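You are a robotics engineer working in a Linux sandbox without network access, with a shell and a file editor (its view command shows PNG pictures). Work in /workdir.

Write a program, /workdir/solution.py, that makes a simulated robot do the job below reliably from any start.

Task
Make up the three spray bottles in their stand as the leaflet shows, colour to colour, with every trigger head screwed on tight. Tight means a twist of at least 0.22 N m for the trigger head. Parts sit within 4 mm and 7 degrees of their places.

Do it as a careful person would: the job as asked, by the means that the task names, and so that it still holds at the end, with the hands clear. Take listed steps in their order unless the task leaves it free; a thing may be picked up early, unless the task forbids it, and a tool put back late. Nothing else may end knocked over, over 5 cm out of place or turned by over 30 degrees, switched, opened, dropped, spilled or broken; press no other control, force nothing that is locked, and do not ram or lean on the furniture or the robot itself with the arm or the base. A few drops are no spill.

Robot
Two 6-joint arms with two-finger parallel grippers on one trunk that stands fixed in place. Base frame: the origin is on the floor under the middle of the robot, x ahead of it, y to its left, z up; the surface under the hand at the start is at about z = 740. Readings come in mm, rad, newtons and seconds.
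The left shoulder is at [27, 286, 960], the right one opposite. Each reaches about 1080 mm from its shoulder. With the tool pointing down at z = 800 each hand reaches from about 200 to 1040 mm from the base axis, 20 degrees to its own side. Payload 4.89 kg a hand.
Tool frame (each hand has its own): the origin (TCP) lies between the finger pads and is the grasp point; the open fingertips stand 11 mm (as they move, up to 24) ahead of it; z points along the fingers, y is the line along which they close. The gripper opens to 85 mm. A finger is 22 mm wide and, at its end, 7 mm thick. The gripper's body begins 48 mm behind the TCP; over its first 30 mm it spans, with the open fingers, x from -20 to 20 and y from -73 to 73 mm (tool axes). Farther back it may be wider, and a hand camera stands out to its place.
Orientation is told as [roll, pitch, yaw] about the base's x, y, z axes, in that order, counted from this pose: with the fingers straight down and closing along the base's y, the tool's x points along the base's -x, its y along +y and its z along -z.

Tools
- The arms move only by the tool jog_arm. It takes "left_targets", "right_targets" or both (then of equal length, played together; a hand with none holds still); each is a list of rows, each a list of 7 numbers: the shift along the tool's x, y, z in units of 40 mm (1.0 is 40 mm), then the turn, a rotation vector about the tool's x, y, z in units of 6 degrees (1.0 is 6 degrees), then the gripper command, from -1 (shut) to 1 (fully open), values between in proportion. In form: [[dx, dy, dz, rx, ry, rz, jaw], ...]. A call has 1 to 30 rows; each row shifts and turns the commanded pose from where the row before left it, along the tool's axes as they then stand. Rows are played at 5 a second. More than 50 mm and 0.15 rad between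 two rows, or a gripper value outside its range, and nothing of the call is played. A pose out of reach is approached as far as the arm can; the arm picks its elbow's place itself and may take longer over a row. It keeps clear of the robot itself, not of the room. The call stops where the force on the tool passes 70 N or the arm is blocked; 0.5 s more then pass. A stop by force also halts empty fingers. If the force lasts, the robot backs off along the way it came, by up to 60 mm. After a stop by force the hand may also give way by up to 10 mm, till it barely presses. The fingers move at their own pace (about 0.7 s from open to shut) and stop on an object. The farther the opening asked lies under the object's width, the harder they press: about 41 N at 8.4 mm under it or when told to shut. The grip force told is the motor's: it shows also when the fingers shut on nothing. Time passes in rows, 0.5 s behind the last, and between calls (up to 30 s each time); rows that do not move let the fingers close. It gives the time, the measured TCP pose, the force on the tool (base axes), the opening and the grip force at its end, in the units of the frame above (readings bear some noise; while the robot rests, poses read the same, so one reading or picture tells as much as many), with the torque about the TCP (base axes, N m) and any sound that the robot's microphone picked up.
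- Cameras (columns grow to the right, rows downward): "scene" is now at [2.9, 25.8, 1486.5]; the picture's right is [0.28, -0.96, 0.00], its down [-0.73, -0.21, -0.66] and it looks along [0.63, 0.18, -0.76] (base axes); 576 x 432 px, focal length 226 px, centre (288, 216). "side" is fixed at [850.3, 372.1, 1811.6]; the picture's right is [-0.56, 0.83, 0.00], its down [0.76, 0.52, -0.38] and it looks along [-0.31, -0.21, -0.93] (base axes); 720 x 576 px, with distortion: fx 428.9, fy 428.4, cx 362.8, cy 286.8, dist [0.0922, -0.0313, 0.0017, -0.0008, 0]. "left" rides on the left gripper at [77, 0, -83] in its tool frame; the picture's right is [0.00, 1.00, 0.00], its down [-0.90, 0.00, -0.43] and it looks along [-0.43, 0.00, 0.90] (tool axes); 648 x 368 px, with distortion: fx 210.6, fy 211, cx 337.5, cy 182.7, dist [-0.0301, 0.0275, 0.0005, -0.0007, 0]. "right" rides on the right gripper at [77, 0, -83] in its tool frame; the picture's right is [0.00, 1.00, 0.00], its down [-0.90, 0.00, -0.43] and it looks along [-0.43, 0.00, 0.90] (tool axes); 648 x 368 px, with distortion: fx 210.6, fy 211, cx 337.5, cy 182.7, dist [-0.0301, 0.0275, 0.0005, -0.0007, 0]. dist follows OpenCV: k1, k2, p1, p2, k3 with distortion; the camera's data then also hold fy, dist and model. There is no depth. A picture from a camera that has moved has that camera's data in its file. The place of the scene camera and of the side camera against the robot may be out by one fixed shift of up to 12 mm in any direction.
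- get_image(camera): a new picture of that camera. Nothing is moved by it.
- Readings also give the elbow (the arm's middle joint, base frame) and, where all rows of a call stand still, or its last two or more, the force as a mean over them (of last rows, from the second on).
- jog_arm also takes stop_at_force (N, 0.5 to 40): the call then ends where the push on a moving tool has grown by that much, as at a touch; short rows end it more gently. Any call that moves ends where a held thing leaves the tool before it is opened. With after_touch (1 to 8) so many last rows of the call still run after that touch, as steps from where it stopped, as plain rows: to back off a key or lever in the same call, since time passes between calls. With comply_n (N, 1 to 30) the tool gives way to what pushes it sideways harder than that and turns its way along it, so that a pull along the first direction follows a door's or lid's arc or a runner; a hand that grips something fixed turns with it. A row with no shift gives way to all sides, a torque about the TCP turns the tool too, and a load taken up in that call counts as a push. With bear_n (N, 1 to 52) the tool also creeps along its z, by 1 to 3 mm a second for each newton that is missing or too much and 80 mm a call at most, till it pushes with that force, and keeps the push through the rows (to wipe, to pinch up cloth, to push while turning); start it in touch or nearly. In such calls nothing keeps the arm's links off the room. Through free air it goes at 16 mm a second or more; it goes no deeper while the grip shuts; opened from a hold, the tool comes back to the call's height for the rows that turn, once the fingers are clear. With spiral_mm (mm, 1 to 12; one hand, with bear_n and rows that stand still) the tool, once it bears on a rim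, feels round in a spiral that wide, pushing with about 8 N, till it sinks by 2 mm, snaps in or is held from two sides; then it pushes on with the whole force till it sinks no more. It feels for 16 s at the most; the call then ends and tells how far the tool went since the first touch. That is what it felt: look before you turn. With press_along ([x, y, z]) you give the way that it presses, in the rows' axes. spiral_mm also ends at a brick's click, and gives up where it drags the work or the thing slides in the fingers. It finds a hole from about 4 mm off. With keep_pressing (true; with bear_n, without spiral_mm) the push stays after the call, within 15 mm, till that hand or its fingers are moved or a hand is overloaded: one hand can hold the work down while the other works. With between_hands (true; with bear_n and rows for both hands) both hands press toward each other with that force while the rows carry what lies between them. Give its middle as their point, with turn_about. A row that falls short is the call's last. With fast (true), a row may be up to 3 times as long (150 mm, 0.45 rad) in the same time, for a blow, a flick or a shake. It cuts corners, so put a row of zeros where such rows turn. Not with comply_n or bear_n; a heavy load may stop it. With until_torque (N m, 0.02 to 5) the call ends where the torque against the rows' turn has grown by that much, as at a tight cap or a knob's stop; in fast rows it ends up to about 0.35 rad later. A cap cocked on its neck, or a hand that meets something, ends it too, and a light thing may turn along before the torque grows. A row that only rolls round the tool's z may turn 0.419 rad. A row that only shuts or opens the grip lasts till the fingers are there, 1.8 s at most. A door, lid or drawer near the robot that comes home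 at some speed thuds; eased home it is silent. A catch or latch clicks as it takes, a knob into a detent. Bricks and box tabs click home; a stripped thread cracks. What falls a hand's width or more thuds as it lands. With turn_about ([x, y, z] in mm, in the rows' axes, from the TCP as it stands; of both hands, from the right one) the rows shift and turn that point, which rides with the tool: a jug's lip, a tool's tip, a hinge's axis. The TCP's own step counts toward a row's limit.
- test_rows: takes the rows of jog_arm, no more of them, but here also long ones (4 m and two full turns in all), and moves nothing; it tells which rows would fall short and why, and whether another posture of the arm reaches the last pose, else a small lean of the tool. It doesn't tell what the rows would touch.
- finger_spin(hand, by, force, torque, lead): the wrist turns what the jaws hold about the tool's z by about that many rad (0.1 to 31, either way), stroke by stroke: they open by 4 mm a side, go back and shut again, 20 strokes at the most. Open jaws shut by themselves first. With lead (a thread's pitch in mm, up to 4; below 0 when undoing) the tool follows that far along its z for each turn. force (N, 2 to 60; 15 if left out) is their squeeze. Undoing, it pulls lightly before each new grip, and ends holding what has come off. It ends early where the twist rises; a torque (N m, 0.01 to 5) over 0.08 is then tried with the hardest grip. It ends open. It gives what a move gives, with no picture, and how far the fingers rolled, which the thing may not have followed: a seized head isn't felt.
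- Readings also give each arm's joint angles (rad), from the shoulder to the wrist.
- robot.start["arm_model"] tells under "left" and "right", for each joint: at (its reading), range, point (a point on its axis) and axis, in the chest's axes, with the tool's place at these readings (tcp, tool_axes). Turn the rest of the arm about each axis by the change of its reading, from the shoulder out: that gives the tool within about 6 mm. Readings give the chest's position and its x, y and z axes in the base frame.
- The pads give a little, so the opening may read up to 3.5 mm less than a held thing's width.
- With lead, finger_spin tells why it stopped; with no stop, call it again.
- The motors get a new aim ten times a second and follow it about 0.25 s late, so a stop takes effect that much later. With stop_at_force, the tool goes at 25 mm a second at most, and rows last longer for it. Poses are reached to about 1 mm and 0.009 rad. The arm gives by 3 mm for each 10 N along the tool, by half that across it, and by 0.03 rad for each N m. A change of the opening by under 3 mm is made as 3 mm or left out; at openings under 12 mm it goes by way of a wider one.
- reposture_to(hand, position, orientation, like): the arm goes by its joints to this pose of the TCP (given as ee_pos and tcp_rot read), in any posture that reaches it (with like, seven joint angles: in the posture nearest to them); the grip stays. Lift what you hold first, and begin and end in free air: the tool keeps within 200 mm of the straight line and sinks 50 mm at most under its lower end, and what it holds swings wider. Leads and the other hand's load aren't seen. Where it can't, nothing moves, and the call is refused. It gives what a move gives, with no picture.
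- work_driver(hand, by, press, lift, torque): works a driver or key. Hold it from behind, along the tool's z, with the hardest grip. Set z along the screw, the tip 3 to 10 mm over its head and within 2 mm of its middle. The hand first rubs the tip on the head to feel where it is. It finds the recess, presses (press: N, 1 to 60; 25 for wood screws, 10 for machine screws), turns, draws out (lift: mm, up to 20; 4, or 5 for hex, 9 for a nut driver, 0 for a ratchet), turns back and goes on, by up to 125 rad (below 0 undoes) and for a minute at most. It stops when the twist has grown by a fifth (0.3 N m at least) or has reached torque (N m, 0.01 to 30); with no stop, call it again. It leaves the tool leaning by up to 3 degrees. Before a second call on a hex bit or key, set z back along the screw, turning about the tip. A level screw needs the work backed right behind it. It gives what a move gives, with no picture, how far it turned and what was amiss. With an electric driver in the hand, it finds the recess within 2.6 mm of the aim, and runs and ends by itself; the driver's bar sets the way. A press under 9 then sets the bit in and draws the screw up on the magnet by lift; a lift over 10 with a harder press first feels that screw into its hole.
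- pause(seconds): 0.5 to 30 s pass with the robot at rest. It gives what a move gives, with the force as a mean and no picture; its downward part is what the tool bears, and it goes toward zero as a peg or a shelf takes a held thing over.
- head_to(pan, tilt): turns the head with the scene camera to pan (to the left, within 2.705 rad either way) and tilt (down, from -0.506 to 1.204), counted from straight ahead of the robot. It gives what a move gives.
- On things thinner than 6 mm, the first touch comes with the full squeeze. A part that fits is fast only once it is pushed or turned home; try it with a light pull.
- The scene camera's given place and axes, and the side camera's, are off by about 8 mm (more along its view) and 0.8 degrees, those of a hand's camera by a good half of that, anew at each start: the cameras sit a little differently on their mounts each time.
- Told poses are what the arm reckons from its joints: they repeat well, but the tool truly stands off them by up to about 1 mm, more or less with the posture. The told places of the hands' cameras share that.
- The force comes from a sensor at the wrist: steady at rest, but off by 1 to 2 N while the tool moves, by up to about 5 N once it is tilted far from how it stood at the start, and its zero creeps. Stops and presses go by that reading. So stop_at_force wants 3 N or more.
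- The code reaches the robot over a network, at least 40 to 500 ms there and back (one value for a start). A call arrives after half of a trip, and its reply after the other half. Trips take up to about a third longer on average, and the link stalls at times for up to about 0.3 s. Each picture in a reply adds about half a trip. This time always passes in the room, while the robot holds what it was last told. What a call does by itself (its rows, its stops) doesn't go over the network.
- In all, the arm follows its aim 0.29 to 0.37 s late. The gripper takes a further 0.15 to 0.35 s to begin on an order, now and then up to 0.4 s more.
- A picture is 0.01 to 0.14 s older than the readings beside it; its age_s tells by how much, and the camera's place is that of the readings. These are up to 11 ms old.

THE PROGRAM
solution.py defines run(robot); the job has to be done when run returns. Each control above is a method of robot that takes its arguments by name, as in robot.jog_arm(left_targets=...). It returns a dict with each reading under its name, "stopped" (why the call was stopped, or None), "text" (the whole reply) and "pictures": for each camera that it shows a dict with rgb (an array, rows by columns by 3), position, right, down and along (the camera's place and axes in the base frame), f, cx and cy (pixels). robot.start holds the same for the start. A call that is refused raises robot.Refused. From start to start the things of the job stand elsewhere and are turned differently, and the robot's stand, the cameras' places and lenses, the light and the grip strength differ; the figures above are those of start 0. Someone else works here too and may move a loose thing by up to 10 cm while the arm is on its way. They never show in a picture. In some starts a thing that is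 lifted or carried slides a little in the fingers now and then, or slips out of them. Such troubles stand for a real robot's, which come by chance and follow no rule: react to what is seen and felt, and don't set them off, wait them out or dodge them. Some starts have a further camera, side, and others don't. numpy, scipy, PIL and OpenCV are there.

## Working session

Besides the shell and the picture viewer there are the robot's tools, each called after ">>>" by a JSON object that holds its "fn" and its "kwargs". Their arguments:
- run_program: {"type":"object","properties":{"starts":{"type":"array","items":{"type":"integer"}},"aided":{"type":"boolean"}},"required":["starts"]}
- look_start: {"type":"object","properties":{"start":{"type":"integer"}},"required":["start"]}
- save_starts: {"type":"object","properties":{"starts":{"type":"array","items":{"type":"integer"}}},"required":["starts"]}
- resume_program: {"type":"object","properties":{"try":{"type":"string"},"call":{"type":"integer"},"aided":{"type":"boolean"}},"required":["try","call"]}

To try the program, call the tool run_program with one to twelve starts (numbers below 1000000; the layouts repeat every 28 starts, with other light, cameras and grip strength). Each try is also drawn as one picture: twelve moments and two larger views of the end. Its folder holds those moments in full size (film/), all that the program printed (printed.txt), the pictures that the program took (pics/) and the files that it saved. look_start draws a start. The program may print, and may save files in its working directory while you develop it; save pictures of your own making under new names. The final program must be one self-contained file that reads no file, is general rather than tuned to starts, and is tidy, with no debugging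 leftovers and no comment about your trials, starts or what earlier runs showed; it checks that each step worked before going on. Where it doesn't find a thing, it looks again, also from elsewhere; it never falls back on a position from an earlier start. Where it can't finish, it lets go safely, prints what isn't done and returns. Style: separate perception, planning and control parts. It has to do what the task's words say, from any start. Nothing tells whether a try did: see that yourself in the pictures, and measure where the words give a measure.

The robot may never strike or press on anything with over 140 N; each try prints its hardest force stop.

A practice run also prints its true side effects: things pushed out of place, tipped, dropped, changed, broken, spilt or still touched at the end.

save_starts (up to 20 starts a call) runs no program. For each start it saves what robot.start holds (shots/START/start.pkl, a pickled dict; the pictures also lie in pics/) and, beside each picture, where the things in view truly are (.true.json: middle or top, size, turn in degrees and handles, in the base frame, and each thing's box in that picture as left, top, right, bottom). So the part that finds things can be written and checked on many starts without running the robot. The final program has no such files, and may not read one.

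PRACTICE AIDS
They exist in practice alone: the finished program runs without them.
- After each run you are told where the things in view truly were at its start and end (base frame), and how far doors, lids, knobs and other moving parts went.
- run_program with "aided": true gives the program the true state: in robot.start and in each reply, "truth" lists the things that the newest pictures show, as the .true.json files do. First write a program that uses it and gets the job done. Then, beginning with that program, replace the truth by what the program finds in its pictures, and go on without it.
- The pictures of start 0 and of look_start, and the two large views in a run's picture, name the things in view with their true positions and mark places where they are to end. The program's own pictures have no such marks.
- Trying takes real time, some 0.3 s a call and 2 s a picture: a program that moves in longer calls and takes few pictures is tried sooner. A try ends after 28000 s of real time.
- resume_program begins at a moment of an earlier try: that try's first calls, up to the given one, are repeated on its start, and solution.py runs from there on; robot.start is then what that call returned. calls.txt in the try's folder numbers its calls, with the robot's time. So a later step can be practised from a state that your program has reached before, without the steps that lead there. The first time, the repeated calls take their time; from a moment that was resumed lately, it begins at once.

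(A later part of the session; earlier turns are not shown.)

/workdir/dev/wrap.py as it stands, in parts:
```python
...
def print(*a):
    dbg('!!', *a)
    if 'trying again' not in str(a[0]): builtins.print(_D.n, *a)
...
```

```bash
cd /workdir/dev; head -c 29000 p3_perception.py
```

```text
# ======================================================================================
# Perception
# ======================================================================================

class Camera:
    """A hand camera: its lens, its colour balance, and how it really sits on its mount."""

    def __init__(self, picture):
        self.size = picture["rgb"].shape[1::-1]
        self.lens = np.array([[picture["f"], 0, picture["cx"] - 0.5], [0, picture["fy"], picture["cy"] - 0.5], [0, 0, 1]])
        self.maps = cv2.initUndistortRectifyMap(self.lens, np.array(picture["dist"], float), None, self.lens,
                                                self.size, cv2.CV_32FC1)
        self.field = cv2.remap(np.ones(self.size[::-1], np.float32), *self.maps, cv2.INTER_LINEAR) > 0.99
        self.mount = None
        self.correction = np.eye(4)
        self.gain = np.ones(3, np.float32)

    def rays(self, pixels):
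        return np.c_[pixels, np.ones(len(pixels))] @ np.linalg.inv(self.lens).T

    def calibrate(self, views):
        """Finds the mount's error from features that the views share, and balances the colours."""
        sift, matcher = cv2.SIFT_create(1200, contrastThreshold=0.02), cv2.BFMatcher()
        features = []
        for view in views:
            points, marks = sift.detectAndCompute(cv2.cvtColor(view.raw, cv2.COLOR_RGB2GRAY), view.clear.astype(np.uint8))
            features.append((unit(self.rays(np.array([point.pt for point in points]) - 0.25)), marks))
        pairs = [(i, j, *features[i][0][best.queryIdx], *features[j][0][best.trainIdx])
                 for i, j in itertools.combinations(range(len(views)), 2) if gap(views[i].told, views[j].told)[0] > 60
                 for best, second in matcher.knnMatch(features[i][1], features[j][1], k=2)
                 if best.distance < 0.75 * second.distance]
        pairs, told = np.array(pairs), np.array([view.told for view in views])

        def misses(error, pairs):
            poses = told @ shift(*error[:3]) @ turn(*error[3:] / 20)
            first, second = poses[pairs[:, 0].astype(int)], poses[pairs[:, 1].astype(int)]
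            a = np.einsum("nij,nj->ni", first[:, :3, :3], pairs[:, 2:5])
            b = np.einsum("nij,nj->ni", second[:, :3, :3], pairs[:, 5:])
            line = unit(second[:, :3, 3] - first[:, :3, 3])
            across_a, across_b = np.cross(line, a), np.cross(line, b)
            return self.lens[0, 0] * (across_a * b).sum(1) / np.sqrt((across_a ** 2 + across_b ** 2).sum(1))

        error = np.zeros(6)
        for gate, scale in (8, 1.5), (2, 0.4), (1, 0.25):
            kept = pairs[np.abs(misses(error, pairs)) < gate]
            error = least_squares(lambda e: np.r_[misses(e, kept), 0.02 * e], error, loss="cauchy", f_scale=scale).x
        self.correction = shift(*error[:3]) @ turn(*error[3:] / 20)
        self.mount = np.mean([inverse(view.tool) @ view.told for view in views], axis=0)

        pixels = np.vstack([view.raw[view.clear][::17] for view in views]).astype(np.float32) + 1
        level = pixels.mean(1)
        pale = pixels[(np.ptp(pixels, axis=1) < 0.22 * level) & (level > np.median(level)) & (pixels.max(1) < 245)]
        tint = np.median(pale / pale.mean(1, keepdims=True), axis=0)
        self.gain = 1 / (tint * np.percentile(level, 90))


class View:
    """A picture without distortion, with the pose of its camera and of the tool."""

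    def __init__(self, camera, picture, tool, opening):
        self.camera, self.tool = camera, tool
        self.raw = cv2.remap(picture["rgb"], *camera.maps, cv2.INTER_CUBIC)
        axes = np.column_stack([picture["right"], picture["down"], picture["along"]])
        self.told = shift(*picture["position"])
        self.told[:3, :3] = Rotation.from_matrix(axes).as_matrix()
        self.opening = round(opening)
        self.settle()

    def settle(self):
        """Takes over the camera's calibration."""
        if self.camera.mount is not None:
            self.tool = self.told @ inverse(self.camera.mount)
        self.pose = self.told @ self.camera.correction
        self.eye = self.pose[:3, 3]
        self.matrix = self.camera.lens @ inverse(self.pose)[:3]
        border = 12 if self.camera.mount is None else 2
        self.framed = np.pad(self.camera.field & ~self.cover(gripper_shape(self.opening), self.tool, border), 1)

    @property
    def clear(self):
        """The pixels that show the room, and not the gripper."""
        return self.framed[1:-1, 1:-1]

    @property
    @functools.lru_cache(8)
    def rgb(self):
        return self.raw.astype(np.float32) * self.camera.gain

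    def without(self, shape, pose):
        """The same picture, leaving out what a thing in this pose covers."""
        view = copy.copy(self)
        view.framed = np.pad(self.clear & ~self.cover(shape, pose, 3), 1)
        return view

    def told_in(self, frame):
        """The same picture, with all poses told in this frame."""
        view = copy.copy(self)
        view.tool, view.pose, view.matrix = inverse(frame) @ self.tool, inverse(frame) @ self.pose, self.matrix @ frame
        view.eye = view.pose[:3, 3]
        return view

    def project(self, points):
        """Pixels of points, and their depths."""
        image = points @ self.matrix[:, :3].T + self.matrix[:, 3]
        return image[..., :2] / np.maximum(image[..., 2:], 1.0), image[..., 2]

    def cover(self, shape, pose, border):
        """The pixels that a thing covers."""
        mask = np.zeros(self.raw.shape[:2], np.uint8)
        pixels = np.clip(self.project(apply(pose, shape.vertices))[0], -3000, 3000)
        for piece in np.split(np.round(pixels).astype(np.int32), shape.starts[1:-1]):
            cv2.fillConvexPoly(mask, cv2.convexHull(piece), 1)
        return cv2.dilate(mask, cv2.getStructuringElement(cv2.MORPH_ELLIPSE, (2 * border + 1,) * 2)) > 0

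    def shows(self, pixels):
        """Whether these pixels lie in the picture and clear of the gripper."""
        columns, rows = np.moveaxis(np.round(np.clip(pixels, -1, self.camera.size)).astype(int), -1, 0)
        return self.framed[rows + 1, columns + 1]

    @functools.lru_cache(24)
    def likeness(self, colour):
        """How much each pixel is of this colour, or on an edge, from 0 to 1."""
        if colour == "edge":
            smooth = np.log(cv2.GaussianBlur(self.rgb, (0, 0), 0.8) + 0.05)
            steep = np.hypot(cv2.Sobel(smooth, -1, 1, 0), cv2.Sobel(smooth, -1, 0, 1)).max(2) > 0.3
            return cv2.dilate(steep.astype(np.float32), np.ones((3, 3)))
        red, green, blue = cv2.split(np.log(cv2.GaussianBlur(self.rgb, (0, 0), 0.6) + 0.05))
        top, bottom = np.maximum(np.maximum(red, green), blue), np.minimum(np.minimum(red, green), blue)
        measure, low, high = {
            "red": (red - np.maximum(green, blue) - np.abs(green - blue), 0.15, 0.55),
            "green": (green - (red + blue) / 2 - np.maximum(np.abs(red - blue) - 0.5, 0), 0.21, 0.43),
            "blue": (np.minimum(blue - (red + green) / 2, 2.5 * (blue - green)), 0.3, 0.65),
            "yellow": (np.minimum(np.minimum(red, green) - blue, 1.6 - 2 * np.abs(red - green - 0.15)), 0.4, 0.9),
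            "white": (bottom - np.maximum(top - bottom - 0.1, 0), -1.1, 0.3),
            "black": (-top, 0.7, 1.5)}[colour]
        return np.clip((measure - low) / (high - low), 0, 1)

    @functools.lru_cache(20)
    def weighted(self, colour):
        """A colour's likeness times a weight, and that weight; steep sights count the most."""
        rays = self.camera.rays(np.indices(self.camera.size).reshape(2, -1).T) @ self.pose[:3, :3].T
        weight = 255 * np.clip(-unit(rays)[:, 2], 0, 1).reshape(self.camera.size).T ** 2 * self.clear
        return np.dstack([self.likeness(colour) * weight, weight]).round().astype(np.uint8)

    def flattened(self, colour, plane, size):
        """The weighted likeness laid on a plane, which is given as a 4 x 3 matrix from cells to space."""
        flags = cv2.INTER_LINEAR | cv2.WARP_INVERSE_MAP
        return cv2.warpPerspective(self.weighted(colour), self.matrix @ plane, size, flags=flags) / np.float32(255)


def sample(image, pixels):
    """The image at these places between its pixels; they come as rows by columns by 2."""
    return cv2.remap(image, pixels.astype(np.float32), None, cv2.INTER_LINEAR, borderMode=cv2.BORDER_REPLICATE)


def contour(shape, pose, view, spacing=2.0):
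    """The borders of a thing's colours in a view: points in space, pixels, outward normals, colours."""
    corners = apply(pose, shape.vertices)
    pixels, depths = view.project(corners)
    low, high = pixels.min(0) - 2, pixels.max(0) + 2
    if depths.min() < 15 or (high < 0).any() or (low > view.camera.size).any():
        return None
    zoom = min(4.0, 400 / (high - low).max())
    canvas = np.zeros(((high - low) * zoom + 2).astype(int)[::-1], np.uint8)
    codes = np.unique(shape.colours, return_inverse=True)[1] + 1
    sides = []
    for piece in np.argsort(-np.linalg.norm(apply(pose, shape.middles) - view.eye, axis=1)):
        if shape.colours[piece]:
            first, last = shape.starts[piece:piece + 2]
            hull = cv2.convexHull(pixels[first:last].astype(np.float32), returnPoints=False)[:, 0] + first
            cv2.fillConvexPoly(canvas, ((pixels[hull] - low) * zoom * 16).astype(np.int32), int(codes[piece]), shift=4)
            sides.append(np.stack([hull, np.roll(hull, -1), np.full(len(hull), piece)], 1))
    start, end, pieces = np.vstack(sides).T
    runs = pixels[end] - pixels[start]
    lengths = np.cumsum(np.linalg.norm(runs, axis=1))
    stations = np.interp(np.arange(0.5, lengths[-1], spacing), np.r_[0, lengths], np.arange(len(lengths) + 1))
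    side, share = stations.astype(int), stations[:, None] % 1
    points = corners[start[side]] * (1 - share) + corners[end[side]] * share
    spots, normals = view.project(points)[0], unit(runs[side, ::-1] * (1, -1))

    def painted(offset):
        columns, rows = np.round((spots + offset * normals - low) * zoom).astype(int).T
        return canvas[rows, columns] == codes[pieces[side]]

    colours = shape.colours[pieces[side]]
    seen = painted(-0.8) & ~painted(0.8) & ~painted(1.6) & view.shows(spots) & (colours != "hidden")
    return (points[seen], spots[seen], normals[seen], colours[seen]) if seen.sum() > 7 else None


def find_edges(view, spots, normals, colours, reach):
    """For each contour point, how far along its normal the fitting edge lies, and how well it fits."""
    steps = np.arange(-2 * reach - 4, 2 * reach + 5) / 2
    lines = spots[:, None] + steps[None, :, None] * normals[:, None]
    rgb = sample(view.rgb, lines)
    change = np.linalg.norm(rgb[:, 5:-1] - rgb[:, 1:-5], axis=2)
    before, peak, after = change[:, :-2], change[:, 1:-1], change[:, 2:]
    match = np.zeros_like(peak)
    for colour in set(colours):
        likeness = sample(view.likeness(colour), lines[colours == colour])
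        inner, outer = np.maximum(likeness[:, :-8], likeness[:, 2:-6]), likeness[:, 8:]
        if colour == "white":
            match[colours == colour] = np.clip(4 * inner - 1, 0, 1) * np.where(inner > outer, 0.7, 0.45)
        else:
            match[colours == colour] = np.clip(2 * (inner - outer), 0, 1)
    quality = match * np.clip(peak / 0.15, 0, 1) * (peak >= before) * (peak > after)
    best = (quality * np.exp(-0.5 * (steps[4:-4] / reach) ** 2) * peak ** 0.25).argmax(1)
    rows = np.arange(len(best))
    before, peak, after = before[rows, best], peak[rows, best], after[rows, best]
    offsets = steps[4:-4][best] + 0.25 * np.clip((after - before) / np.maximum(2 * peak - before - after, 1e-6), -1, 1)
    return offsets, quality[rows, best] * view.shows(spots + offsets[:, None] * normals)


FREE = (30, 30, 30, 20, 20, 20)


def fit(shape, guess, views, play=FREE, reaches=(6, 4, 3, 2, 2, 2), axes=np.eye(3), pivot=None):
    """Moves a shape till its contours lie on the edges in the views. Gives the pose and how well it fits.

    The play tells how far it may shift along the axes (mm) and turn about them (degrees).
    """
    pose, moved = guess, np.zeros(6)
    centre = apply(guess, shape.middle) if pivot is None else np.array(pivot, float)
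    stiffness = 1 / np.array(play, float) ** 2
    for reach in reaches:
        normal, pull, marks = np.diag(stiffness), -stiffness * moved, []
        for view in views:
            seen = contour(shape, pose, view, spacing=max(2.0, reach * 0.7))
            if seen is None:
                continue
            points, spots, normals, colours = seen
            offsets, quality = find_edges(view, spots, normals, colours, reach)
            slopes = normals @ view.matrix[:2, :3] - np.outer((normals * spots).sum(1), view.matrix[2, :3])
            slopes /= view.project(points)[1][:, None]
            rates = np.c_[slopes @ axes, np.cross(points - centre, slopes) @ axes * DEG]
            weights = quality / (1 + (offsets / (reach * 0.45)) ** 2) * min(1.0, 50 / len(spots)) * 4 / reach ** 2
            normal, pull = normal + (rates.T * weights) @ rates, pull + (rates.T * weights) @ offsets
            marks.append((np.mean(quality * np.exp(-0.5 * (offsets / 0.8) ** 2)), len(spots)))
        if not marks:
            return guess, 0.0
        step = np.linalg.solve(normal, pull) * (1.3 if reach > 2 else 1.0)
        pose = shift(*(centre + axes @ step[:3])) @ turn(*(axes @ step[3:])) @ shift(*-centre) @ pose
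        centre, moved = centre + axes @ step[:3], moved + step
    marks, counts = np.array(marks).T
    return pose, np.average(marks, weights=counts * (marks + 0.2))


def nearest_views(views, point, count):
    """The views that show this point best."""
    def remoteness(view):
        pixel, depth = view.project(np.asarray(point))
        return np.linalg.norm(view.eye - point) ** 2 / max(depth, 1) + 1e4 * (depth < 20 or not view.shows(pixel))
    return sorted(views, key=remoteness)[:count]


class Volume:
    """A lattice over a part of the table: for each point, how much the views show one colour there."""

    STEP, LAYER = 3.0, 6.0

    def __init__(self, views, low, high):
        self.views, self.low = views, np.array(low, float)
        self.size = tuple(((np.array(high) - low) / self.STEP).astype(int))
        self.layer = functools.lru_cache(40)(self.slice)

    def slice(self, colour, level):
        plane = np.array([[self.STEP, 0, self.low[0]], [0, self.STEP, self.low[1]], [0, 0, TABLE + level * self.LAYER], [0, 0, 1]])
        total = sum(view.flattened(colour, plane, self.size) for view in self.views)
        return total[..., 0] / (total[..., 1] + 0.05)

    def contrast(self, colour, inside, around):
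        """The mean over one set of points less that over another, for each place that they can be shifted to."""
        cells = np.round((np.vstack([inside, around]) - TABLE * UP) / (self.STEP, self.STEP, self.LAYER)).astype(int)
        shares = [1 / len(inside)] * len(inside) + [-1 / len(around)] * len(around)
        (left, top), (right, bottom) = -cells[:, :2].min(0), self.size - cells[:, :2].max(0)
        total = np.zeros(self.size[::-1], np.float32)
        for (x, y, level), share in zip(cells, shares):
            total[top:bottom, left:right] += share * self.layer(colour, level)[top + y:bottom + y, left + x:right + x]
        return total

    def search(self, part, count=12):
        """Poses of a part, the likeliest first: its colour shows within it, and not round it."""
        inside, around = part.template()
        found = []
        for rest in part.rests():
            shell = apply(rest, around)
            scores = self.contrast(part.colour, part.uncovered(apply(rest, inside), rest), shell[shell[:, 2] > TABLE - 3])
            rows, columns = np.nonzero((scores == cv2.dilate(scores, np.ones((11, 11)))) & (scores > 0.4 * scores.max()))
            for index in np.argsort(-scores[rows, columns])[:count]:
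                place = self.low + self.STEP * np.array([columns[index], rows[index]])
                found.append((scores[rows[index], columns[index]], shift(*place) @ rest))
        return [pose for _, pose in sorted(found, key=lambda entry: -entry[0])]


def resting(shape, tilt, yaws, height=4.0):
    """Poses of a thing that rests over the origin with this tilt, at each of the yaws."""
    middle = apply(tilt, shape.middle)
    rest = shift(-middle[0], -middle[1], TABLE + height - apply(tilt, shape.vertices)[:, 2].min()) @ tilt
    return [turn(z=yaw) @ rest for yaw in yaws]


def stereo(first, second):
    """Points on the edges that two neighbouring views share, and for each the vector by which it may be off."""
    lens, size = first.camera.lens, first.camera.size
    span = np.linalg.norm(second.eye - first.eye)
    across = (second.eye - first.eye) / span
    down = unit(np.cross(first.pose[:3, 2], across))
    axes = np.column_stack([across, down, np.cross(across, down)])
    corners = first.camera.rays(block((0, size[0]), (0, size[1]), (0,))[:, :2]) @ first.pose[:3, :3].T @ axes
    corners = np.clip(corners[:, :2] / np.maximum(corners[:, 2:], 0.1), -1.5, 1.5) * lens[0, 0]
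    low, high = corners.min(0) - (100, 0), corners.max(0)
    flat = np.array([[lens[0, 0], 0, -low[0]], [0, lens[0, 0], -low[1]], [0, 0, 1]])
    left, right = (cv2.warpPerspective(
        np.dstack([cv2.GaussianBlur(view.rgb, (0, 0), 0.7) * 160, view.clear]).astype(np.float32),
        lens @ view.pose[:3, :3].T @ axes @ np.linalg.inv(flat), tuple((high - low).astype(int)),
        flags=cv2.INTER_LINEAR | cv2.WARP_INVERSE_MAP) for view in (first, second))
    matcher = cv2.StereoSGBM_create(4, 96, 5, P1=600, P2=3000, disp12MaxDiff=1, preFilterCap=31, uniquenessRatio=12,
                                    speckleWindowSize=40, speckleRange=1)
    offsets = matcher.compute(*(np.clip(image[..., :3], 0, 255).astype(np.uint8) for image in (left, right))) / 16
    slopes = cv2.Sobel(left[..., :3], -1, 1, 0) / 8
    steepness = np.abs(slopes).max(2)
    strongest = cv2.dilate(np.maximum(steepness, np.abs(cv2.Sobel(left[..., :3], -1, 0, 1)).max(2) / 8), np.ones((15, 15)))
    ridge = (steepness >= cv2.dilate(steepness, np.ones((1, 3)))) & (steepness > np.maximum(3, 0.33 * strongest))
    rows, columns = np.nonzero(ridge & (offsets > 6))
    patches = np.c_[columns, rows][:, None] + block(range(-2, 3), range(-1, 2), (0,))[:, :2]
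    patches, offsets = patches[:30000], offsets[rows, columns][:30000]
    seen, slopes = sample(left, patches), sample(slopes, patches)
    energy = (slopes ** 2).sum((1, 2))
    for _ in range(3):
        other = sample(right, patches - offsets[:, None, None] * (1, 0))
        differences = (other - seen)[..., :3]
        differences -= differences.mean(1, keepdims=True)
        offsets = offsets + np.clip((differences * slopes).sum((1, 2)) / energy * 1.3, -0.5, 0.5)
    doubt = np.sqrt((differences ** 2).sum((1, 2)) / energy)
    good = (doubt < 0.5) & (np.minimum(seen, other)[..., 3].min(1) > 0.99)
    depths = lens[0, 0] * span / offsets[good]
    rays = np.c_[patches[good].mean(1), np.ones(good.sum())] @ np.linalg.inv(flat).T @ axes.T
    return first.eye + rays * depths[:, None], rays * (depths / offsets[good] * (0.15 + doubt[good]))[:, None]


def relief(triplets):
    """Points on what stands on the table, each seen by two pairs of views or more, with their error vectors."""
    clouds = []
    for first, second in (pair for triplet in triplets for pair in itertools.combinations(triplet, 2)):
        points, errors = stereo(first, second)
        doubts, heights = np.linalg.norm(errors, axis=1), points[:, 2] - TABLE
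        kept = (heights > 2 + 1.3 * doubts) & (heights < 300) & (doubts < 16) & (points[:, 0] > TABLE_EDGE)
        clouds.append(np.c_[points, errors][kept])
    found = np.vstack(clouds)
    support = sum(cKDTree(cloud[:, :3]).query(found[:, :3], k=[2], distance_upper_bound=5)[0][:, 0] < 5 for cloud in clouds)
    return thinned(found[support > 1], 2.5)


def read_marks(pose, views):
    """The stand's pose with the marked side as its front, the colours from left to right, and how sure that is."""
    readings = []
    for front in (pose, pose @ turn(z=180)):
        scores = np.zeros((3, 3))
        for pocket, x in enumerate(POCKETS):
            mark = apply(front, block(x + np.arange(-18, 19, 6), (-28,), (23, 26, 29)))
            wall = apply(front, block((x - 33, x + 33), (-28,), (23, 29)))
            total, weights = np.zeros(3), 1e-6
            for view in views:
                spots, beside = view.project(mark)[0], view.project(wall)[0]
                sight = view.eye - mark.mean(0)
                height = -unit(sight) @ front[:3, 1] * 20 * view.camera.lens[0, 0] / np.linalg.norm(sight)
                if height > 2 and view.shows(np.vstack([spots, beside])).all():
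                    weight = (height / 5) ** 2 * sample(view.likeness("black"), beside[None]).mean() ** 2
                    levels = np.log(np.median(sample(view.rgb, spots[None])[0], axis=0)[[0, 2, 1]] + 0.02)
                    total += weight * np.clip((1.5 * (levels - levels.mean()) - 0.35) / 0.2, -1, 1)
                    weights += weight
            scores[pocket] = total / max(weights, 1.0)
        for order in itertools.permutations(range(3)):
            as_in_leaflet = 1.5 * (order == (0, 1, 2))
            readings.append((scores[range(3), order].sum() + as_in_leaflet, front, [COLOURS[i] for i in order]))
    readings.sort(key=lambda reading: -reading[0])
    return readings[0][1], readings[0][2], readings[0][0] - readings[1][0]


class Part:
    """One of the things of the job. Its pose is None while it isn't known; a head is turned so far down its thread."""

    def __init__(self, kind, colour, shape):
        self.kind, self.colour, self.shape = kind, colour, shape
        self.name = f"{colour} {kind}" if colour in COLOURS else kind
        self.round = kind in ("collar", "tube")
        self.pose = None
        self.last_seen = np.array([520, 150, TABLE])
        self.seat = None
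        self.turned = 0.0
        self.rounds = 0
        self.done = False
        self.dropped = False
        self.troubles = 0

    def lose(self, near, dropped=False):
        self.pose, self.seat, self.last_seen = None, None, np.array(near)
        self.dropped |= dropped

    @property
    def middle(self):
        return apply(self.pose, self.shape.middle)

    def rests(self):
        """The ways in which it can stand or lie; what has been dropped may also lean or rest on an end."""
        yaws = np.arange(0, 360, 15)
        ways = {"stand": [(turn(), np.arange(0, 180, 5))],
                "bottle": [(turn(), yaws[:12]), (turn(x=90), yaws), (turn(y=90), yaws)],
                "collar": [(turn(), [0]), (turn(x=90), yaws[::2])],
                "tube": [(turn(x=86.4), np.arange(0, 360, 4))],
                "head": [(turn(y=tilt), yaws) for tilt in (0, 94, -94, 180)]}[self.kind]
        if self.dropped:
            tilts = {"tube": (24, 33, 42, 51, 60, 69, 78, 96), "head": (-72, -129, 81)}.get(self.kind, ())
            ways += [(turn(x=tilt), ways[0][1]) for tilt in tilts]
        return [pose for tilt, angles in ways for pose in resting(self.shape, tilt, angles, 4 * (self.kind != "stand"))]

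    def template(self):
        """Points within its coloured pieces, and points just round them."""
        lattice = np.random.default_rng(0).permutation(self.shape.lattice(self.shape.radius / 40 + 0.6, border=10))
        distances = self.shape.distances(lattice)[:, self.shape.colours == self.colour].min(1)
        labelled = (self.kind == "bottle") & (np.abs(lattice[:, 2] - 63) < 30)
        return lattice[(distances < -0.5) & ~labelled][:90], lattice[np.abs(distances - 7) < 2][:150]

    def uncovered(self, points, pose):
        """Those of these points that no white piece of a head in this pose hides from above."""
        for height in (15, 30, 45) * (self.kind == "head"):
            distances = self.shape.distances(apply(inverse(pose), points + height * UP))
            points = points[distances[:, self.shape.colours == "white"].min(1) > 0]
        return points


class Scene:
    """What the robot knows of the table: the parts, points on everything else, and bare spots."""

    AREA = (150, -560), (1000, 950)
    GOOD = {"stand": 0.5, "bottle": 0.42, "collar": 0.52, "tube": 0.28, "head": 0.4}
    FAIR = {"stand": 0.3, "bottle": 0.25, "collar": 0.25, "tube": 0.15, "head": 0.22}

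    def __init__(self):
        self.stand = Part("stand", "black", STAND)
        self.bottles = {colour: Part("bottle", colour, BOTTLES[colour]) for colour in COLOURS}
        self.heads = {colour: Part("head", colour, HEADS[colour]) for colour in COLOURS}
        self.collars = [Part("collar", "yellow", COLLAR) for _ in COLOURS]
        self.tubes = [Part("tube", "white", TUBE) for _ in COLOURS]
        self.parts = [self.stand, *self.bottles.values(), *self.heads.values(), *self.collars, *self.tubes]
        self.clutter = np.zeros((0, 6))
        self.spots = np.zeros((0, 3))

    def take_in(self, triplets):
        """Notes what stands on the table."""
        self.clutter = np.vstack([self.clutter, relief(triplets)])
        self.sift_clutter()

    def find_parts(self, views):
        volume = Volume(views, *self.AREA)
        for part in self.parts:
            if self.search(part, views, volume):
                self.sift_clutter()

    def seek(self, part, views, place, reach):
        """Looks for a lost part round a place, leaving out the parts that look like it. Tells whether it is found."""
        for other in self.parts:
            if other is not part and other.pose is not None and part.colour in (other.colour, "white"):
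                views = [view.without(other.shape, other.pose) for view in views]
        return self.search(part, views, Volume(views, place[:2] - reach, place[:2] + reach))

    def apart(self, points, border):
        """Which of these points lie farther than the border from every part."""
        free = np.ones(len(points), bool)
        for part in self.parts:
            if part.pose is not None:
                near = np.flatnonzero(np.linalg.norm(points - part.middle, axis=1) < part.shape.radius + border)
                free[near] &= part.shape.distances(apply(inverse(part.pose), points[near])).min(1) > border
        return free

    def sift_clutter(self):
        """Drops the points that, within their errors, lie on a part, and the lone ones."""
        for share in (0, 1, -1, 2, -2, 3, -3, 4, -4):
            self.clutter = self.clutter[self.apart(self.clutter[:, :3] + share * self.clutter[:, 3:], 5)]
        points = self.clutter[:, :3]
        self.clutter = self.clutter[cKDTree(points).query_ball_point(points, 10, return_length=True) > 3]

    def find_spots(self, views):
        """Places between the parts where the table shows no edge: x, y and the bare radius."""
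        low, size = np.array(self.AREA[0]), tuple(np.subtract(self.AREA[1], self.AREA[0]) // 3)
        plane = np.array([[3, 0, low[0]], [0, 3, low[1]], [0, 0, TABLE + 3], [0, 0, 1]])
        total = sum(view.flattened("edge", plane, size) for view in views)
        bare = ndimage.distance_transform_edt(total[..., 0] < 0.55 * total[..., 1]) * 3
        known = np.vstack([part.middle[:2] for part in self.parts if part.pose is not None])
        sides = ConvexHull(np.vstack([known, known.mean(0) + block((-20, 20), (-20, 20), (0,))[:, :2]])).equations
        rows, columns = np.nonzero(bare[::7, ::7] > 20)
        spots = np.c_[low + 21 * np.c_[columns, rows], bare[7 * rows, 7 * columns]]
        self.spots = spots[(spots[:, :2] @ sides[:, :2].T + sides[:, 2]).max(1) < spots[:, 2]]

    def flanges(self):
        """Poses of upright tubes under small, lone clusters of points at about a tube's height."""
        tops = self.clutter[np.abs(self.clutter[:, 2] - TABLE - 168) < 18, :3]
        tall = cKDTree(self.clutter[self.clutter[:, 2] > TABLE + 110, :2])
        for _ in range(8):
            if len(tops):
                inner, outer = (tall.query_ball_point(tops[:, :2], radius, return_length=True) for radius in (19, 50))
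                cluster = np.linalg.norm(tops[:, :2] - tops[np.argmax(4 * inner - 3 * outer), :2], axis=1) < 30
                yield shift(*np.median(tops[cluster], axis=0) - 160 * UP)
                tops = tops[~cluster]

    def search(self, part, views, volume):
        """Looks for a part anywhere in a volume. Tells whether it is found."""
        if part.kind == "tube" and self.choose(part, views, self.flanges()):
            return True
        guesses = volume.search(part)
        if part is self.stand and part.pose is not None:
            guesses = [guess @ turn(z=180 * (guess[:3, 0] @ part.pose[:3, 0] < 0)) for guess in guesses]
        return self.choose(part, views, guesses)

    def choose(self, part, views, guesses, tries=None):
        """Takes the guess that fits best, if it fits
```

```bash
cd /workdir/dev; tail -c +29001 p3_perception.py; cat wrap.py
```

```text
 well, doesn't float and no other part is there."""
        def underside(pose):
            return apply(pose, part.shape.vertices)[:, 2].min()

        places, best = [], (None, 0)
        tries = tries or {"stand": 2, "collar": 2, "head": 30 if part.dropped else 6}.get(part.kind, 6)
        for guess in guesses:
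            middle = apply(guess, part.shape.middle)
            tried = sum(np.linalg.norm(middle - place) < part.shape.radius / 2 + 15 for place in places)
            if tried < tries and len(places) < max(42, 6 * tries) and self.vacant(part, guess):
                places.append(middle)
                pose, mark = self.match(part, guess, nearest_views(views, middle, 7))
                least = self.GOOD[part.kind] + 0.12 * (part.kind == "tube" and tilt_of(pose) > 60)
                if mark > max(best[1], least) and TABLE - 10 < underside(pose) < underside(guess) + 25 and self.vacant(part, pose):
                    best = pose, mark
        if best[0] is not None:
            self.set_pose(part, shift(z=max(TABLE - underside(best[0]), 0)) @ best[0])
        return best[0] is not None

    def vacant(self, part, pose):
        """Whether no other part of its colour is where this one would be."""
        middle = apply(pose, part.shape.middle)[None]
        return all(other.shape.distances(apply(inverse(other.pose), middle)).min() > 17 for other in self.parts
                   if other is not part and other.pose is not None and other.colour == part.colour and not part.seat)

    def set_pose(self, part, pose):
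        """Notes where a part is; what sits on it has gone along."""
        if part.pose is not None:
            for other in self.parts:
                if other.seat is part:
                    self.set_pose(other, pose @ inverse(part.pose) @ other.pose)
        part.pose = pose

    def match(self, part, guess, views):
        if part.kind == "stand":
            return fit(self.with_load(part), guess, views, (30, 30, 1, 0.1, 0.1, 10))
        if part.kind == "tube" and tilt_of(guess) < 10:
            return fit(part.shape, guess, views, (10, 10, 3, 0.4, 0.4, 1), pivot=apply(guess, (0, 0, 160)))
        pose, mark = fit(part.shape, guess, views)
        if part.kind == "collar" and part.dropped:
            ways = [(pose, mark), fit(part.shape, pose @ turn(x=180), views)]
            pose, mark = max(ways, key=lambda way: way[1] - 0.025 * way[0][2, 2])
        lean, middle = wrap(tilt_of(pose), 180), apply(pose, part.shape.middle)
        if abs(lean) < (20 if part.seat else 8):
            level = shift(*middle) @ turn(*lean * unit(np.cross(pose[:3, 2], UP))) @ shift(*-middle) @ pose
            level, level_mark = fit(part.shape, level, views, (5, 5, 5, 0.01, 0.01, 5), (3, 2, 2))
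            if level_mark > mark - 0.15:
                return level, max(mark, level_mark)
        return pose, mark

    def look_closely(self, part, triplet):
        """Refines a part's pose, or finds it nearby, and notes what lies round it. Tells whether it is found."""
        middle = part.middle[:2]
        low = (np.linalg.norm(self.clutter[:, :2] - middle, axis=1) < part.shape.radius + 25) & (self.clutter[:, 2] < TABLE + 25)
        fresh = relief([triplet])
        self.clutter = np.vstack([self.clutter[~low], fresh[np.linalg.norm(fresh[:, :2] - middle, axis=1) < 200]])
        found = self.choose(part, triplet, [part.pose]) or self.search(part, triplet, Volume(triplet, middle - 220, middle + 220))
        self.sift_clutter()
        return found

    def still_there(self, part, view, earlier):
        """Whether a new view shows a part where the earlier ones did; if so, its pose is refined."""
        pose, mark = fit(part.shape, part.pose, [view], (1.5, 1.5, 0.7, 0.5, 0.5, 2), (8, 6, 4, 3, 2, 2))
        leniency = 1 + min(part.troubles, 3) / 3
        least = self.FAIR[part.kind] * (0.55 if part.kind == "tube" else 1) / leniency
        if mark < least or np.linalg.norm(apply(pose, part.shape.middle) - part.middle) > 3 * leniency:
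            return False
        return self.choose(part, [*earlier, view], [part.pose]) or True

    def with_load(self, part):
        """The shape of a part with what shows of the parts that sit on it."""
        pieces = list(zip(part.shape.colours, part.shape.pieces))
        for other in self.parts:
            if other.seat is part:
                load = TUBE_TOP if other.kind == "tube" else self.with_load(other)
                pieces += zip(load.colours, [apply(inverse(part.pose) @ other.pose, piece) for piece in load.pieces])
        return Shape(*pieces)

    def sight_seat(self, seat, views):
        """Refines the pose of the stand, or of a bottle in it. Tells whether it is where it was, as far as they show."""
        neck = apply(seat.pose, (0, 0, 150))
        if seat is self.stand:
            pose, mark = fit(STAND, seat.pose, views, (3, 3, 0.5, 0.1, 0.1, 1.5))
        elif any(view.project(neck)[1] > 40 and view.shows(view.project(neck)[0]) for view in views):
            pose, mark = fit(self.with_load(seat), seat.pose, views, (3, 3, 0.7, 0.15, 0.15, 4), pivot=neck)
        else:
            return True
        if mark > 0.3:
            self.set_pose(seat, pose)
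        return mark > 0.3

    def frame_shown(self, seat, views):
        """The base frame as views from the other arm show it, going by a seat: the arms don't agree to the millimetre."""
        pose, mark = fit(self.with_load(seat), seat.pose, views, (3, 3, 0.2, 0.05, 0.05, 0.05), axes=views[0].pose[:3, :3])
        return pose @ inverse(seat.pose) if mark > 0.3 else np.eye(4)

    def sits(self, part, target, views):
        """Whether the views show a part on its seat, in the target's pose."""
        shape = {"collar": COLLAR_ON_NECK, "tube": TUBE_TOP}.get(part.kind, part.shape)
        pose, mark = fit(shape, target, views, (1.5, 1.5, 1, 0.5, 0.5, 3))
        return mark > self.FAIR[part.kind] and np.linalg.norm(apply(pose - target, shape.middle)) < 3.5


def held_grasp(part, grasp, views, squash=1.0, spin=0.5):
    """The tool's pose in the frame of the part that it holds: as it was, unless the views plainly show a slide.

    The views are told in the tool's frame. The squash is the share of its width that the fingers leave to the part,
    and the spin is how far it may have turned about its own axis.
    """
    pressed, held = np.diag([1, squash, 1, 1]), inverse(grasp)
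    axes = np.column_stack([np.cross((0, 1, 0), held[:3, 2]), (0, 1, 0), held[:3, 2]])

    def trial(drop, swing, play):
        guess = shift(z=PINCH) @ turn(y=swing) @ shift(z=-PINCH) @ held @ shift(z=-drop)
        pose, mark = fit(part.shape, pressed @ guess, views, play, (8, 6, 4, 3, 2, 2, 2), axes, (0, 0, PINCH))
        return inverse(pose @ inverse(pressed @ guess) @ guess), mark

    drops, step, play = {"bottle": ((0, 12), 7, (0.5, 0.3, 3, 0.3, 4)), "collar": ((0, 6), 12, (2, 0.3, 3, 0.3, 6)),
                         "tube": ((0,), 3, (1, 0.5, 2, 1, 3)), "head": ((0, 10, 20), 10, (3, 0.3, 4, 0.3, 6))}[part.kind]
    swings = np.arange(-(30 // step), 30 // step + 1) * step
    kept, mark = trial(0, 0, (0.2, 0.2, 0.2, 0.1, 0.2, 0.3))
    moved, better = max((trial(drop, swing, (*play, spin)) for drop in drops for swing in swings), key=lambda result: result[1])
    return moved if better > max(mark + 0.12, Scene.FAIR[part.kind] + 0.1) else kept


# ---- development wrapper (not part of the final program)
import pickle, time, traceback, builtins, os, glob
np.set_printoptions(suppress=True, linewidth=200, precision=2)
_KEY = {'stand': 'bottle stand', 'collar': 'warning collar', 'tube': 'dip tube', 'head': 'trigger head', 'red': 'washroom refill bottle', 'blue': 'glass refill bottle', 'green': 'counter refill bottle'}
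class _D: lines = []; log = []; truth = []; t = 0; echo = False; n = 0; pre = []
def dbg(*a):
    s = '%d %.0f ' % (_D.n, _D.t) + ' '.join(str(x) for x in a); _D.lines.append(s)
    if _D.echo: builtins.print(s)
def print(*a):
    dbg('!!', *a)
    if 'trying again' not in str(a[0]): builtins.print(_D.n, *a)
class Rec:
    def __init__(s, robot):
        s.robot, s.start, s.Refused = robot, robot.start, robot.Refused
        _D.log.append(('start', {}, robot.start)); _D.log += _D.pre
    def __getattr__(s, name):
        def call(**kw):
            try: r = getattr(s.robot, name)(**kw)
            except s.Refused as e:
                _D.log.append((name, kw, str(e))); dbg('REFUSED', name, e); raise
            q = dict(r); q['pictures'] = {k: {a: b for a, b in p.items() if a != 'rgb'} for k, p in (r.get('pictures') or {}).items()}
            _D.log.append((name, kw, q)); _D.t = r.get('t', _D.t); _D.n += 1
            if name == 'get_image': _D.truth = r.get('truth') or []
            if name == 'test_rows' and 'fall short' in r['text']: dbg('test_rows', r['text'][:220].replace('\n', ' '))
            if name == 'jog_arm':
                side = 'left' if 'left_targets' in kw else 'right'; o = {k: v for k, v in kw.items() if 'targets' not in k and k != 'press_along'}
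                if r['stopped'] or r.get('heard') or 'spiral_mm' in o:
                    dbg('  jog', side[0], len(kw[side + '_targets']), o, r[side + '_ee_pos'], 'yaw %.1f' % np.degrees(r[side + '_tcp_rot'][2]), 'F', r[side + '_ft_force'], 'Tz', r[side + '_ft_torque'][2], 'o', r[side + '_opening'], (r['stopped'] or '')[:60], r.get('heard') or '')
            return r
        return call
def _err(part, pose):
    T = [t for t in _D.truth if t['name'] == _KEY.get(part.kind, _KEY.get(part.colour))]
    if pose is None: return 'None'
    m = apply(pose, part.shape.middle); s = '%s y%.0f t%.0f' % (m.round(1), yaw_of(pose), tilt_of(pose))
    if T:
        t = min(T, key=lambda t: np.linalg.norm(m - t['centre'])); s += ' err %s (y%.0f t%.0f)' % ((m - t['centre']).round(1), t['yaw'], t['tilt'])
    return s
def _hook(cls, name, after=None, before=None):
    f = getattr(cls, name)
    def g(*a, **k):
        if before: before(*a, **k)
        r = f(*a, **k)
        try:
            if after: after(r, *a, **k)
        except Exception as e: dbg('hook failed', name, e)
        return r
    setattr(cls, name, g)
_fit = fit; _marks = []
def fit(*a, **k):
    r = _fit(*a, **k); _marks.append(r[1]); return r
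_clear = lambda *a, **k: _marks.clear()
_mk = lambda: ' '.join('%.2f' % m for m in (_marks if len(_marks) < 5 else [_marks[0], max(_marks)])) + (' (%d fits)' % len(_marks) if len(_marks) > 4 else '')
_hook(Scene, 'look_closely', lambda r, s, p, t: dbg('close', p.name, r, _mk(), _err(p, p.pose)), _clear)
_hook(Scene, 'still_there', lambda r, s, p, v, e: dbg(' still', r, _mk(), _err(p, p.pose)), _clear)
_hook(Scene, 'sight_seat', lambda r, s, p, v: dbg(' seat', p.name, r, _mk(), _err(p, p.pose)), _clear)
_hook(Scene, 'sits', lambda r, s, p, t, v: dbg(' sits', r, _mk(), _err(p, t)), _clear)
_hook(Scene, 'take_in', lambda r, s, *a: dbg('take_in', 'missing', [p.name for p in s.parts if p.pose is None], len(s.clutter)))
_hook(Job, 'read_stand', lambda r, s: dbg('stand', s.pockets, _err(s.scene.stand, s.scene.stand.pose)))
_hook(Job, 'take', None, lambda s, m, v: dbg('PICK', m.part.name, m.arm.side, 'g%d L%.0f cost %.1f' % (GRIPS[m.part.kind].index(m.grip), 180 - tilt_of(m.grasp), m.cost), '->', m.seat.name if m.seat else m.target[:2, 3].round(), 'SLIDE' * (len(m.lift) > 1)))
_hook(Job, 'put', lambda r, s, m: dbg(' put', 'o %.1f' % m.arm.opening, 'rel target', ((m.arm.pose @ inverse(m.grasp))[:3, 3] - m.target[:3, 3]).round(1)))
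_hook(Job, 'find', None, lambda s, p: dbg('FIND', p.name, p.last_seen.round()))
_hook(Job, 'twist', lambda r, s, m, a, *k, **o: dbg('  twist %.1f yaw %.1f turned %.1f Tz %.3f F %s dz %.1f o %.1f' % (a, yaw_of(m.part.pose), m.part.turned, m.arm.twisting, m.arm.load, (m.arm.pose @ inverse(m.grasp))[2, 3] - m.part.pose[2, 3], m.arm.opening)))
_hook(Job, 'screw_on', lambda r, s, m: dbg('SCREWED', m.part.name, 'turned %.1f' % m.part.turned, m.part.done, _err(m.part, m.part.pose)))
_hook(Job, 'set_on_anew', None, lambda s, m, a: dbg(' ANEW %.1f' % a))
def _checkpoint(s, part, seat):
    sc = s.scene; ix = lambda p: None if p is None else sc.parts.index(p)
    parts = [{k: (ix(v) if k == 'seat' else v) for k, v in vars(p).items() if k != 'shape'} for p in sc.parts]
    cams = {k: (a.camera.correction, a.camera.gain, a.camera.mount, a.asked) for k, a in s.arms.items()}
    pickle.dump((parts, sc.clutter.astype(np.float32), sc.spots, cams, s.planner.shunned, s.pockets, s.working and s.working.side), open('ck_%d.pkl' % _D.n, 'wb'))
    dbg('CK', part.name)
def _restore(s, f):
    sc = s.scene; parts, c, sc.spots, cams, s.planner.shunned, s.pockets, *_, w = pickle.load(open(f, 'rb')); sc.clutter = c.astype(float)
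    for p, q in zip(sc.parts, parts): vars(p).update(q); p.seat = None if p.seat is None else sc.parts[p.seat]; p.dropped |= p.troubles > 0; p.troubles = 0
    for k, a in s.arms.items(): a.camera.correction, a.camera.gain, a.camera.mount, a.asked = cams[k]
    s.working = s.arms.get(w)
_hook(Job, 'advance', None, _checkpoint)
_hook(Job, '__init__', lambda r, s, *a: setattr(_D, 'job', s))
_hook(Scene, 'frame_shown', lambda r, s, p, v: dbg(' frame', _mk(), (apply(r, p.pose[:3, 3]) - p.pose[:3, 3]).round(1), 'sight', v[0].pose[:3, 2], 'y', _D.job.held.arm.pose[:3, 1]), _clear)
_held, _rm = held_grasp, read_marks
def held_grasp(part, grasp, views, *a, **k):
    _marks.clear(); r = _held(part, grasp, views, *a, **k)
    dbg(' held', _mk(), 'd %s %s %s' % ((inverse(r) @ grasp)[:3, 3].round(1), rotation_between(r, grasp).round(1), _err(part, _D.job.held.arm.pose @ inverse(r))))
    _D.log.append(('held', {'n': _D.n, 'kind': part.kind, 'colour': part.colour, 'grasp': grasp, 'tool': _D.job.held.arm.pose, 'seat': _D.job.held.seat and _D.job.held.seat.pose, 'views': [v.pose for v in views], 'a': a}, 'note')); return r
def read_marks(*a):
    r = _rm(*a); dbg('marks', r[1], '%.1f' % r[2]); return r
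_run = run
def run(robot):
    t = time.time()
    if robot.start.get('t', 1) > 0.5:
        def off(line):
            name, n = line.split(); return abs(float(open('/workdir/runs/%s/calls.txt' % name).read().split('\n' + n + ' ')[1].split()[0]) - robot.start['t'])
        name, n = min(open('/workdir/dev/resume.txt'), key=off).split(); d = '/workdir/runs/' + name; _D.n = int(n)
        log = pickle.load(open(d + '/log.pkl', 'rb')); robot.start = log[0][2]; _D.pre = log[1:]
        _D.pre = [e for e in log[1:] if not isinstance(e[2], str)][:_D.n]; now = [e[2] for e in _D.pre]; open('base.txt', 'w').write(name); now = next(r for r in now[::-1] if 'left_ee_pos' in r)
        def again(s):
            _restore(s, '%s/ck_%s.pkl' % (d, n))
            for a in s.arms.values(): a.note(now)
        Job.survey, Job.read_stand = again, lambda s: None
    try: _run(Rec(robot))
    except Exception: print(''.join(l[:130] + '\n' for l in traceback.format_exc().split('\n') if '~' not in l and '^' not in l)[-700:])
    finally:
        builtins.print('calls', _D.n, 'robot s', round(_D.t), 'real s', round(time.time() - t))
        if not _D.echo:
            open('dbg.txt', 'w').write('\n'.join(_D.lines) + '\n'); pickle.dump(_D.log, open('log.pkl', 'wb'))
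```

```bash
cd /workdir/dev; cp -r bak bak_before_tidy 2>/dev/null; mkdir -p bak/v036; cp p[1-6]_*.py bak/v036/; rm -rf bak_before_tidy; for f in p[1-6]_*.py; do awk -v f=$f 'length>120{print f":"NR":"length}' $f; done | wc -l; for f in p[1-6]_*.py; do awk -v f=$f 'length>120{printf "%s:%d(%d) ", substr(f,1,2), NR, length}' $f; done; echo; cat inject.py; cat ed.py; python - <<'E'
import ast
src=''.join(open(f'/workdir/dev/{f}').read() for f in ['p1_common.py','p2_shapes.py','p3_perception.py','p4_planning.py','p5_control.py','p6_job.py'])
t=ast.parse(src)
no=[n.name for n in ast.walk(t) if isinstance(n,(ast.FunctionDef,ast.ClassDef)) and not ast.get_docstring(n) and n.name!='__init__']
print(no)
import re,collections
names=collections.Counter(re.findall(r'[A-Za-z_]\w*',src))
defs=[n.name for n in ast.walk(t) if isinstance(n,(ast.FunctionDef,ast.ClassDef))]+[x.id for n in t.body if isinstance(n,ast.Assign) for x in n.targets if isinstance(x,ast.Name)]
print('unused',[d for d in defs if names[d]<2])
E
```

```text
37
p3:12(122) p3:28(122) p3:268(131) p3:288(122) p3:289(121) p3:323(123) p3:351(124) p3:530(131) p3:570(129) p3:573(130) p3:596(121) p3:609(122) p3:610(123) p3:635(121) p3:638(128) p4:113(137) p4:127(130) p4:130(128) p4:134(137) p4:171(121) p4:199(127) p4:210(127) p4:211(128) p4:328(124) p4:346(122) p4:358(126) p4:386(124) p4:392(129) p4:419(124) p5:34(128) p5:55(127) p5:65(127) p6:100(126) p6:118(128) p6:187(121) p6:219(129) p6:529(125) 
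# ---- dev only: drops parts at random to exercise the recovery
_lift, _travel = Job.lift, Job.travel
def _ilift(s, move):
    _lift(s, move)
    if not hasattr(_D, 'rng'): _D.rng = np.random.default_rng(int(_D.log[0][2]['pictures']['left']['rgb'].sum()) + _D.n); _D.dropped = set()
    _D.drop = id(move.part) not in _D.dropped and _D.rng.random() < {'bottle': 0.3, 'collar': 0.3, 'tube': 0.35, 'head': 0.45}[move.part.kind]
_follow = Arm.follow
def _ifollow(a, path, **o):
    held = _D.job.held
    if getattr(_D, 'drop', False) and held and held.arm is a and len(path) > 3:
        _D.drop = False; _D.dropped.add(id(held.part)); k = 1 + int(_D.rng.random() ** 2 * len(path))
        _follow(a, path[:k], **o); asked = a.asked; a.set_opening(min(held.grip.width + 14, 85)); a.set_opening(asked)
        dbg('INJECT', held.part.name, a.pose[:3, 3].round()); return False
    return _follow(a, path, **o)
Job.lift, Arm.follow = _ilift, _ifollow
def sub(f,a,b):
    s=open(f).read(); assert s.count(a)==1,(f,a,s.count(a)); open(f,'w').write(s.replace(a,b))
def between(f,a,b,new):
    s=open(f).read(); assert s.count(a)==1,(f,a,s.count(a)); i=s.index(a); j=s.index(b,i+1) if b else len(s); open(f,'w').write(s[:i]+new+s[j:])
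P1,P2,P3,P4,P5,P6='p1_common.py p2_shapes.py p3_perception.py p4_planning.py p5_control.py p6_job.py'.split()
['shift', 'inverse', 'apply', 'unit', 'wrap', 'yaw_of', 'tilt_of', 'blend', 'block', 'bottle_shape', 'head_shape', 'collar_shape', 'stand_shape', 'segment_distances', 'run', 'planes', 'lattice', 'rays', 'rgb', 'painted', 'remoteness', 'slice', 'lose', 'middle', 'find_parts', 'match', 'trial', 'plane', 'hover', 'obstacles', 'distances', 'note', 'view', 'jog', 'is_at', 'rise', 'set_opening', 'gripping', 'holds', 'do', 'held_by', 'plan', 'lift', 'check_hold', 'misses', 'underside', 'ray', 'crowding', 'waypoints', 'pose']
unused []
```

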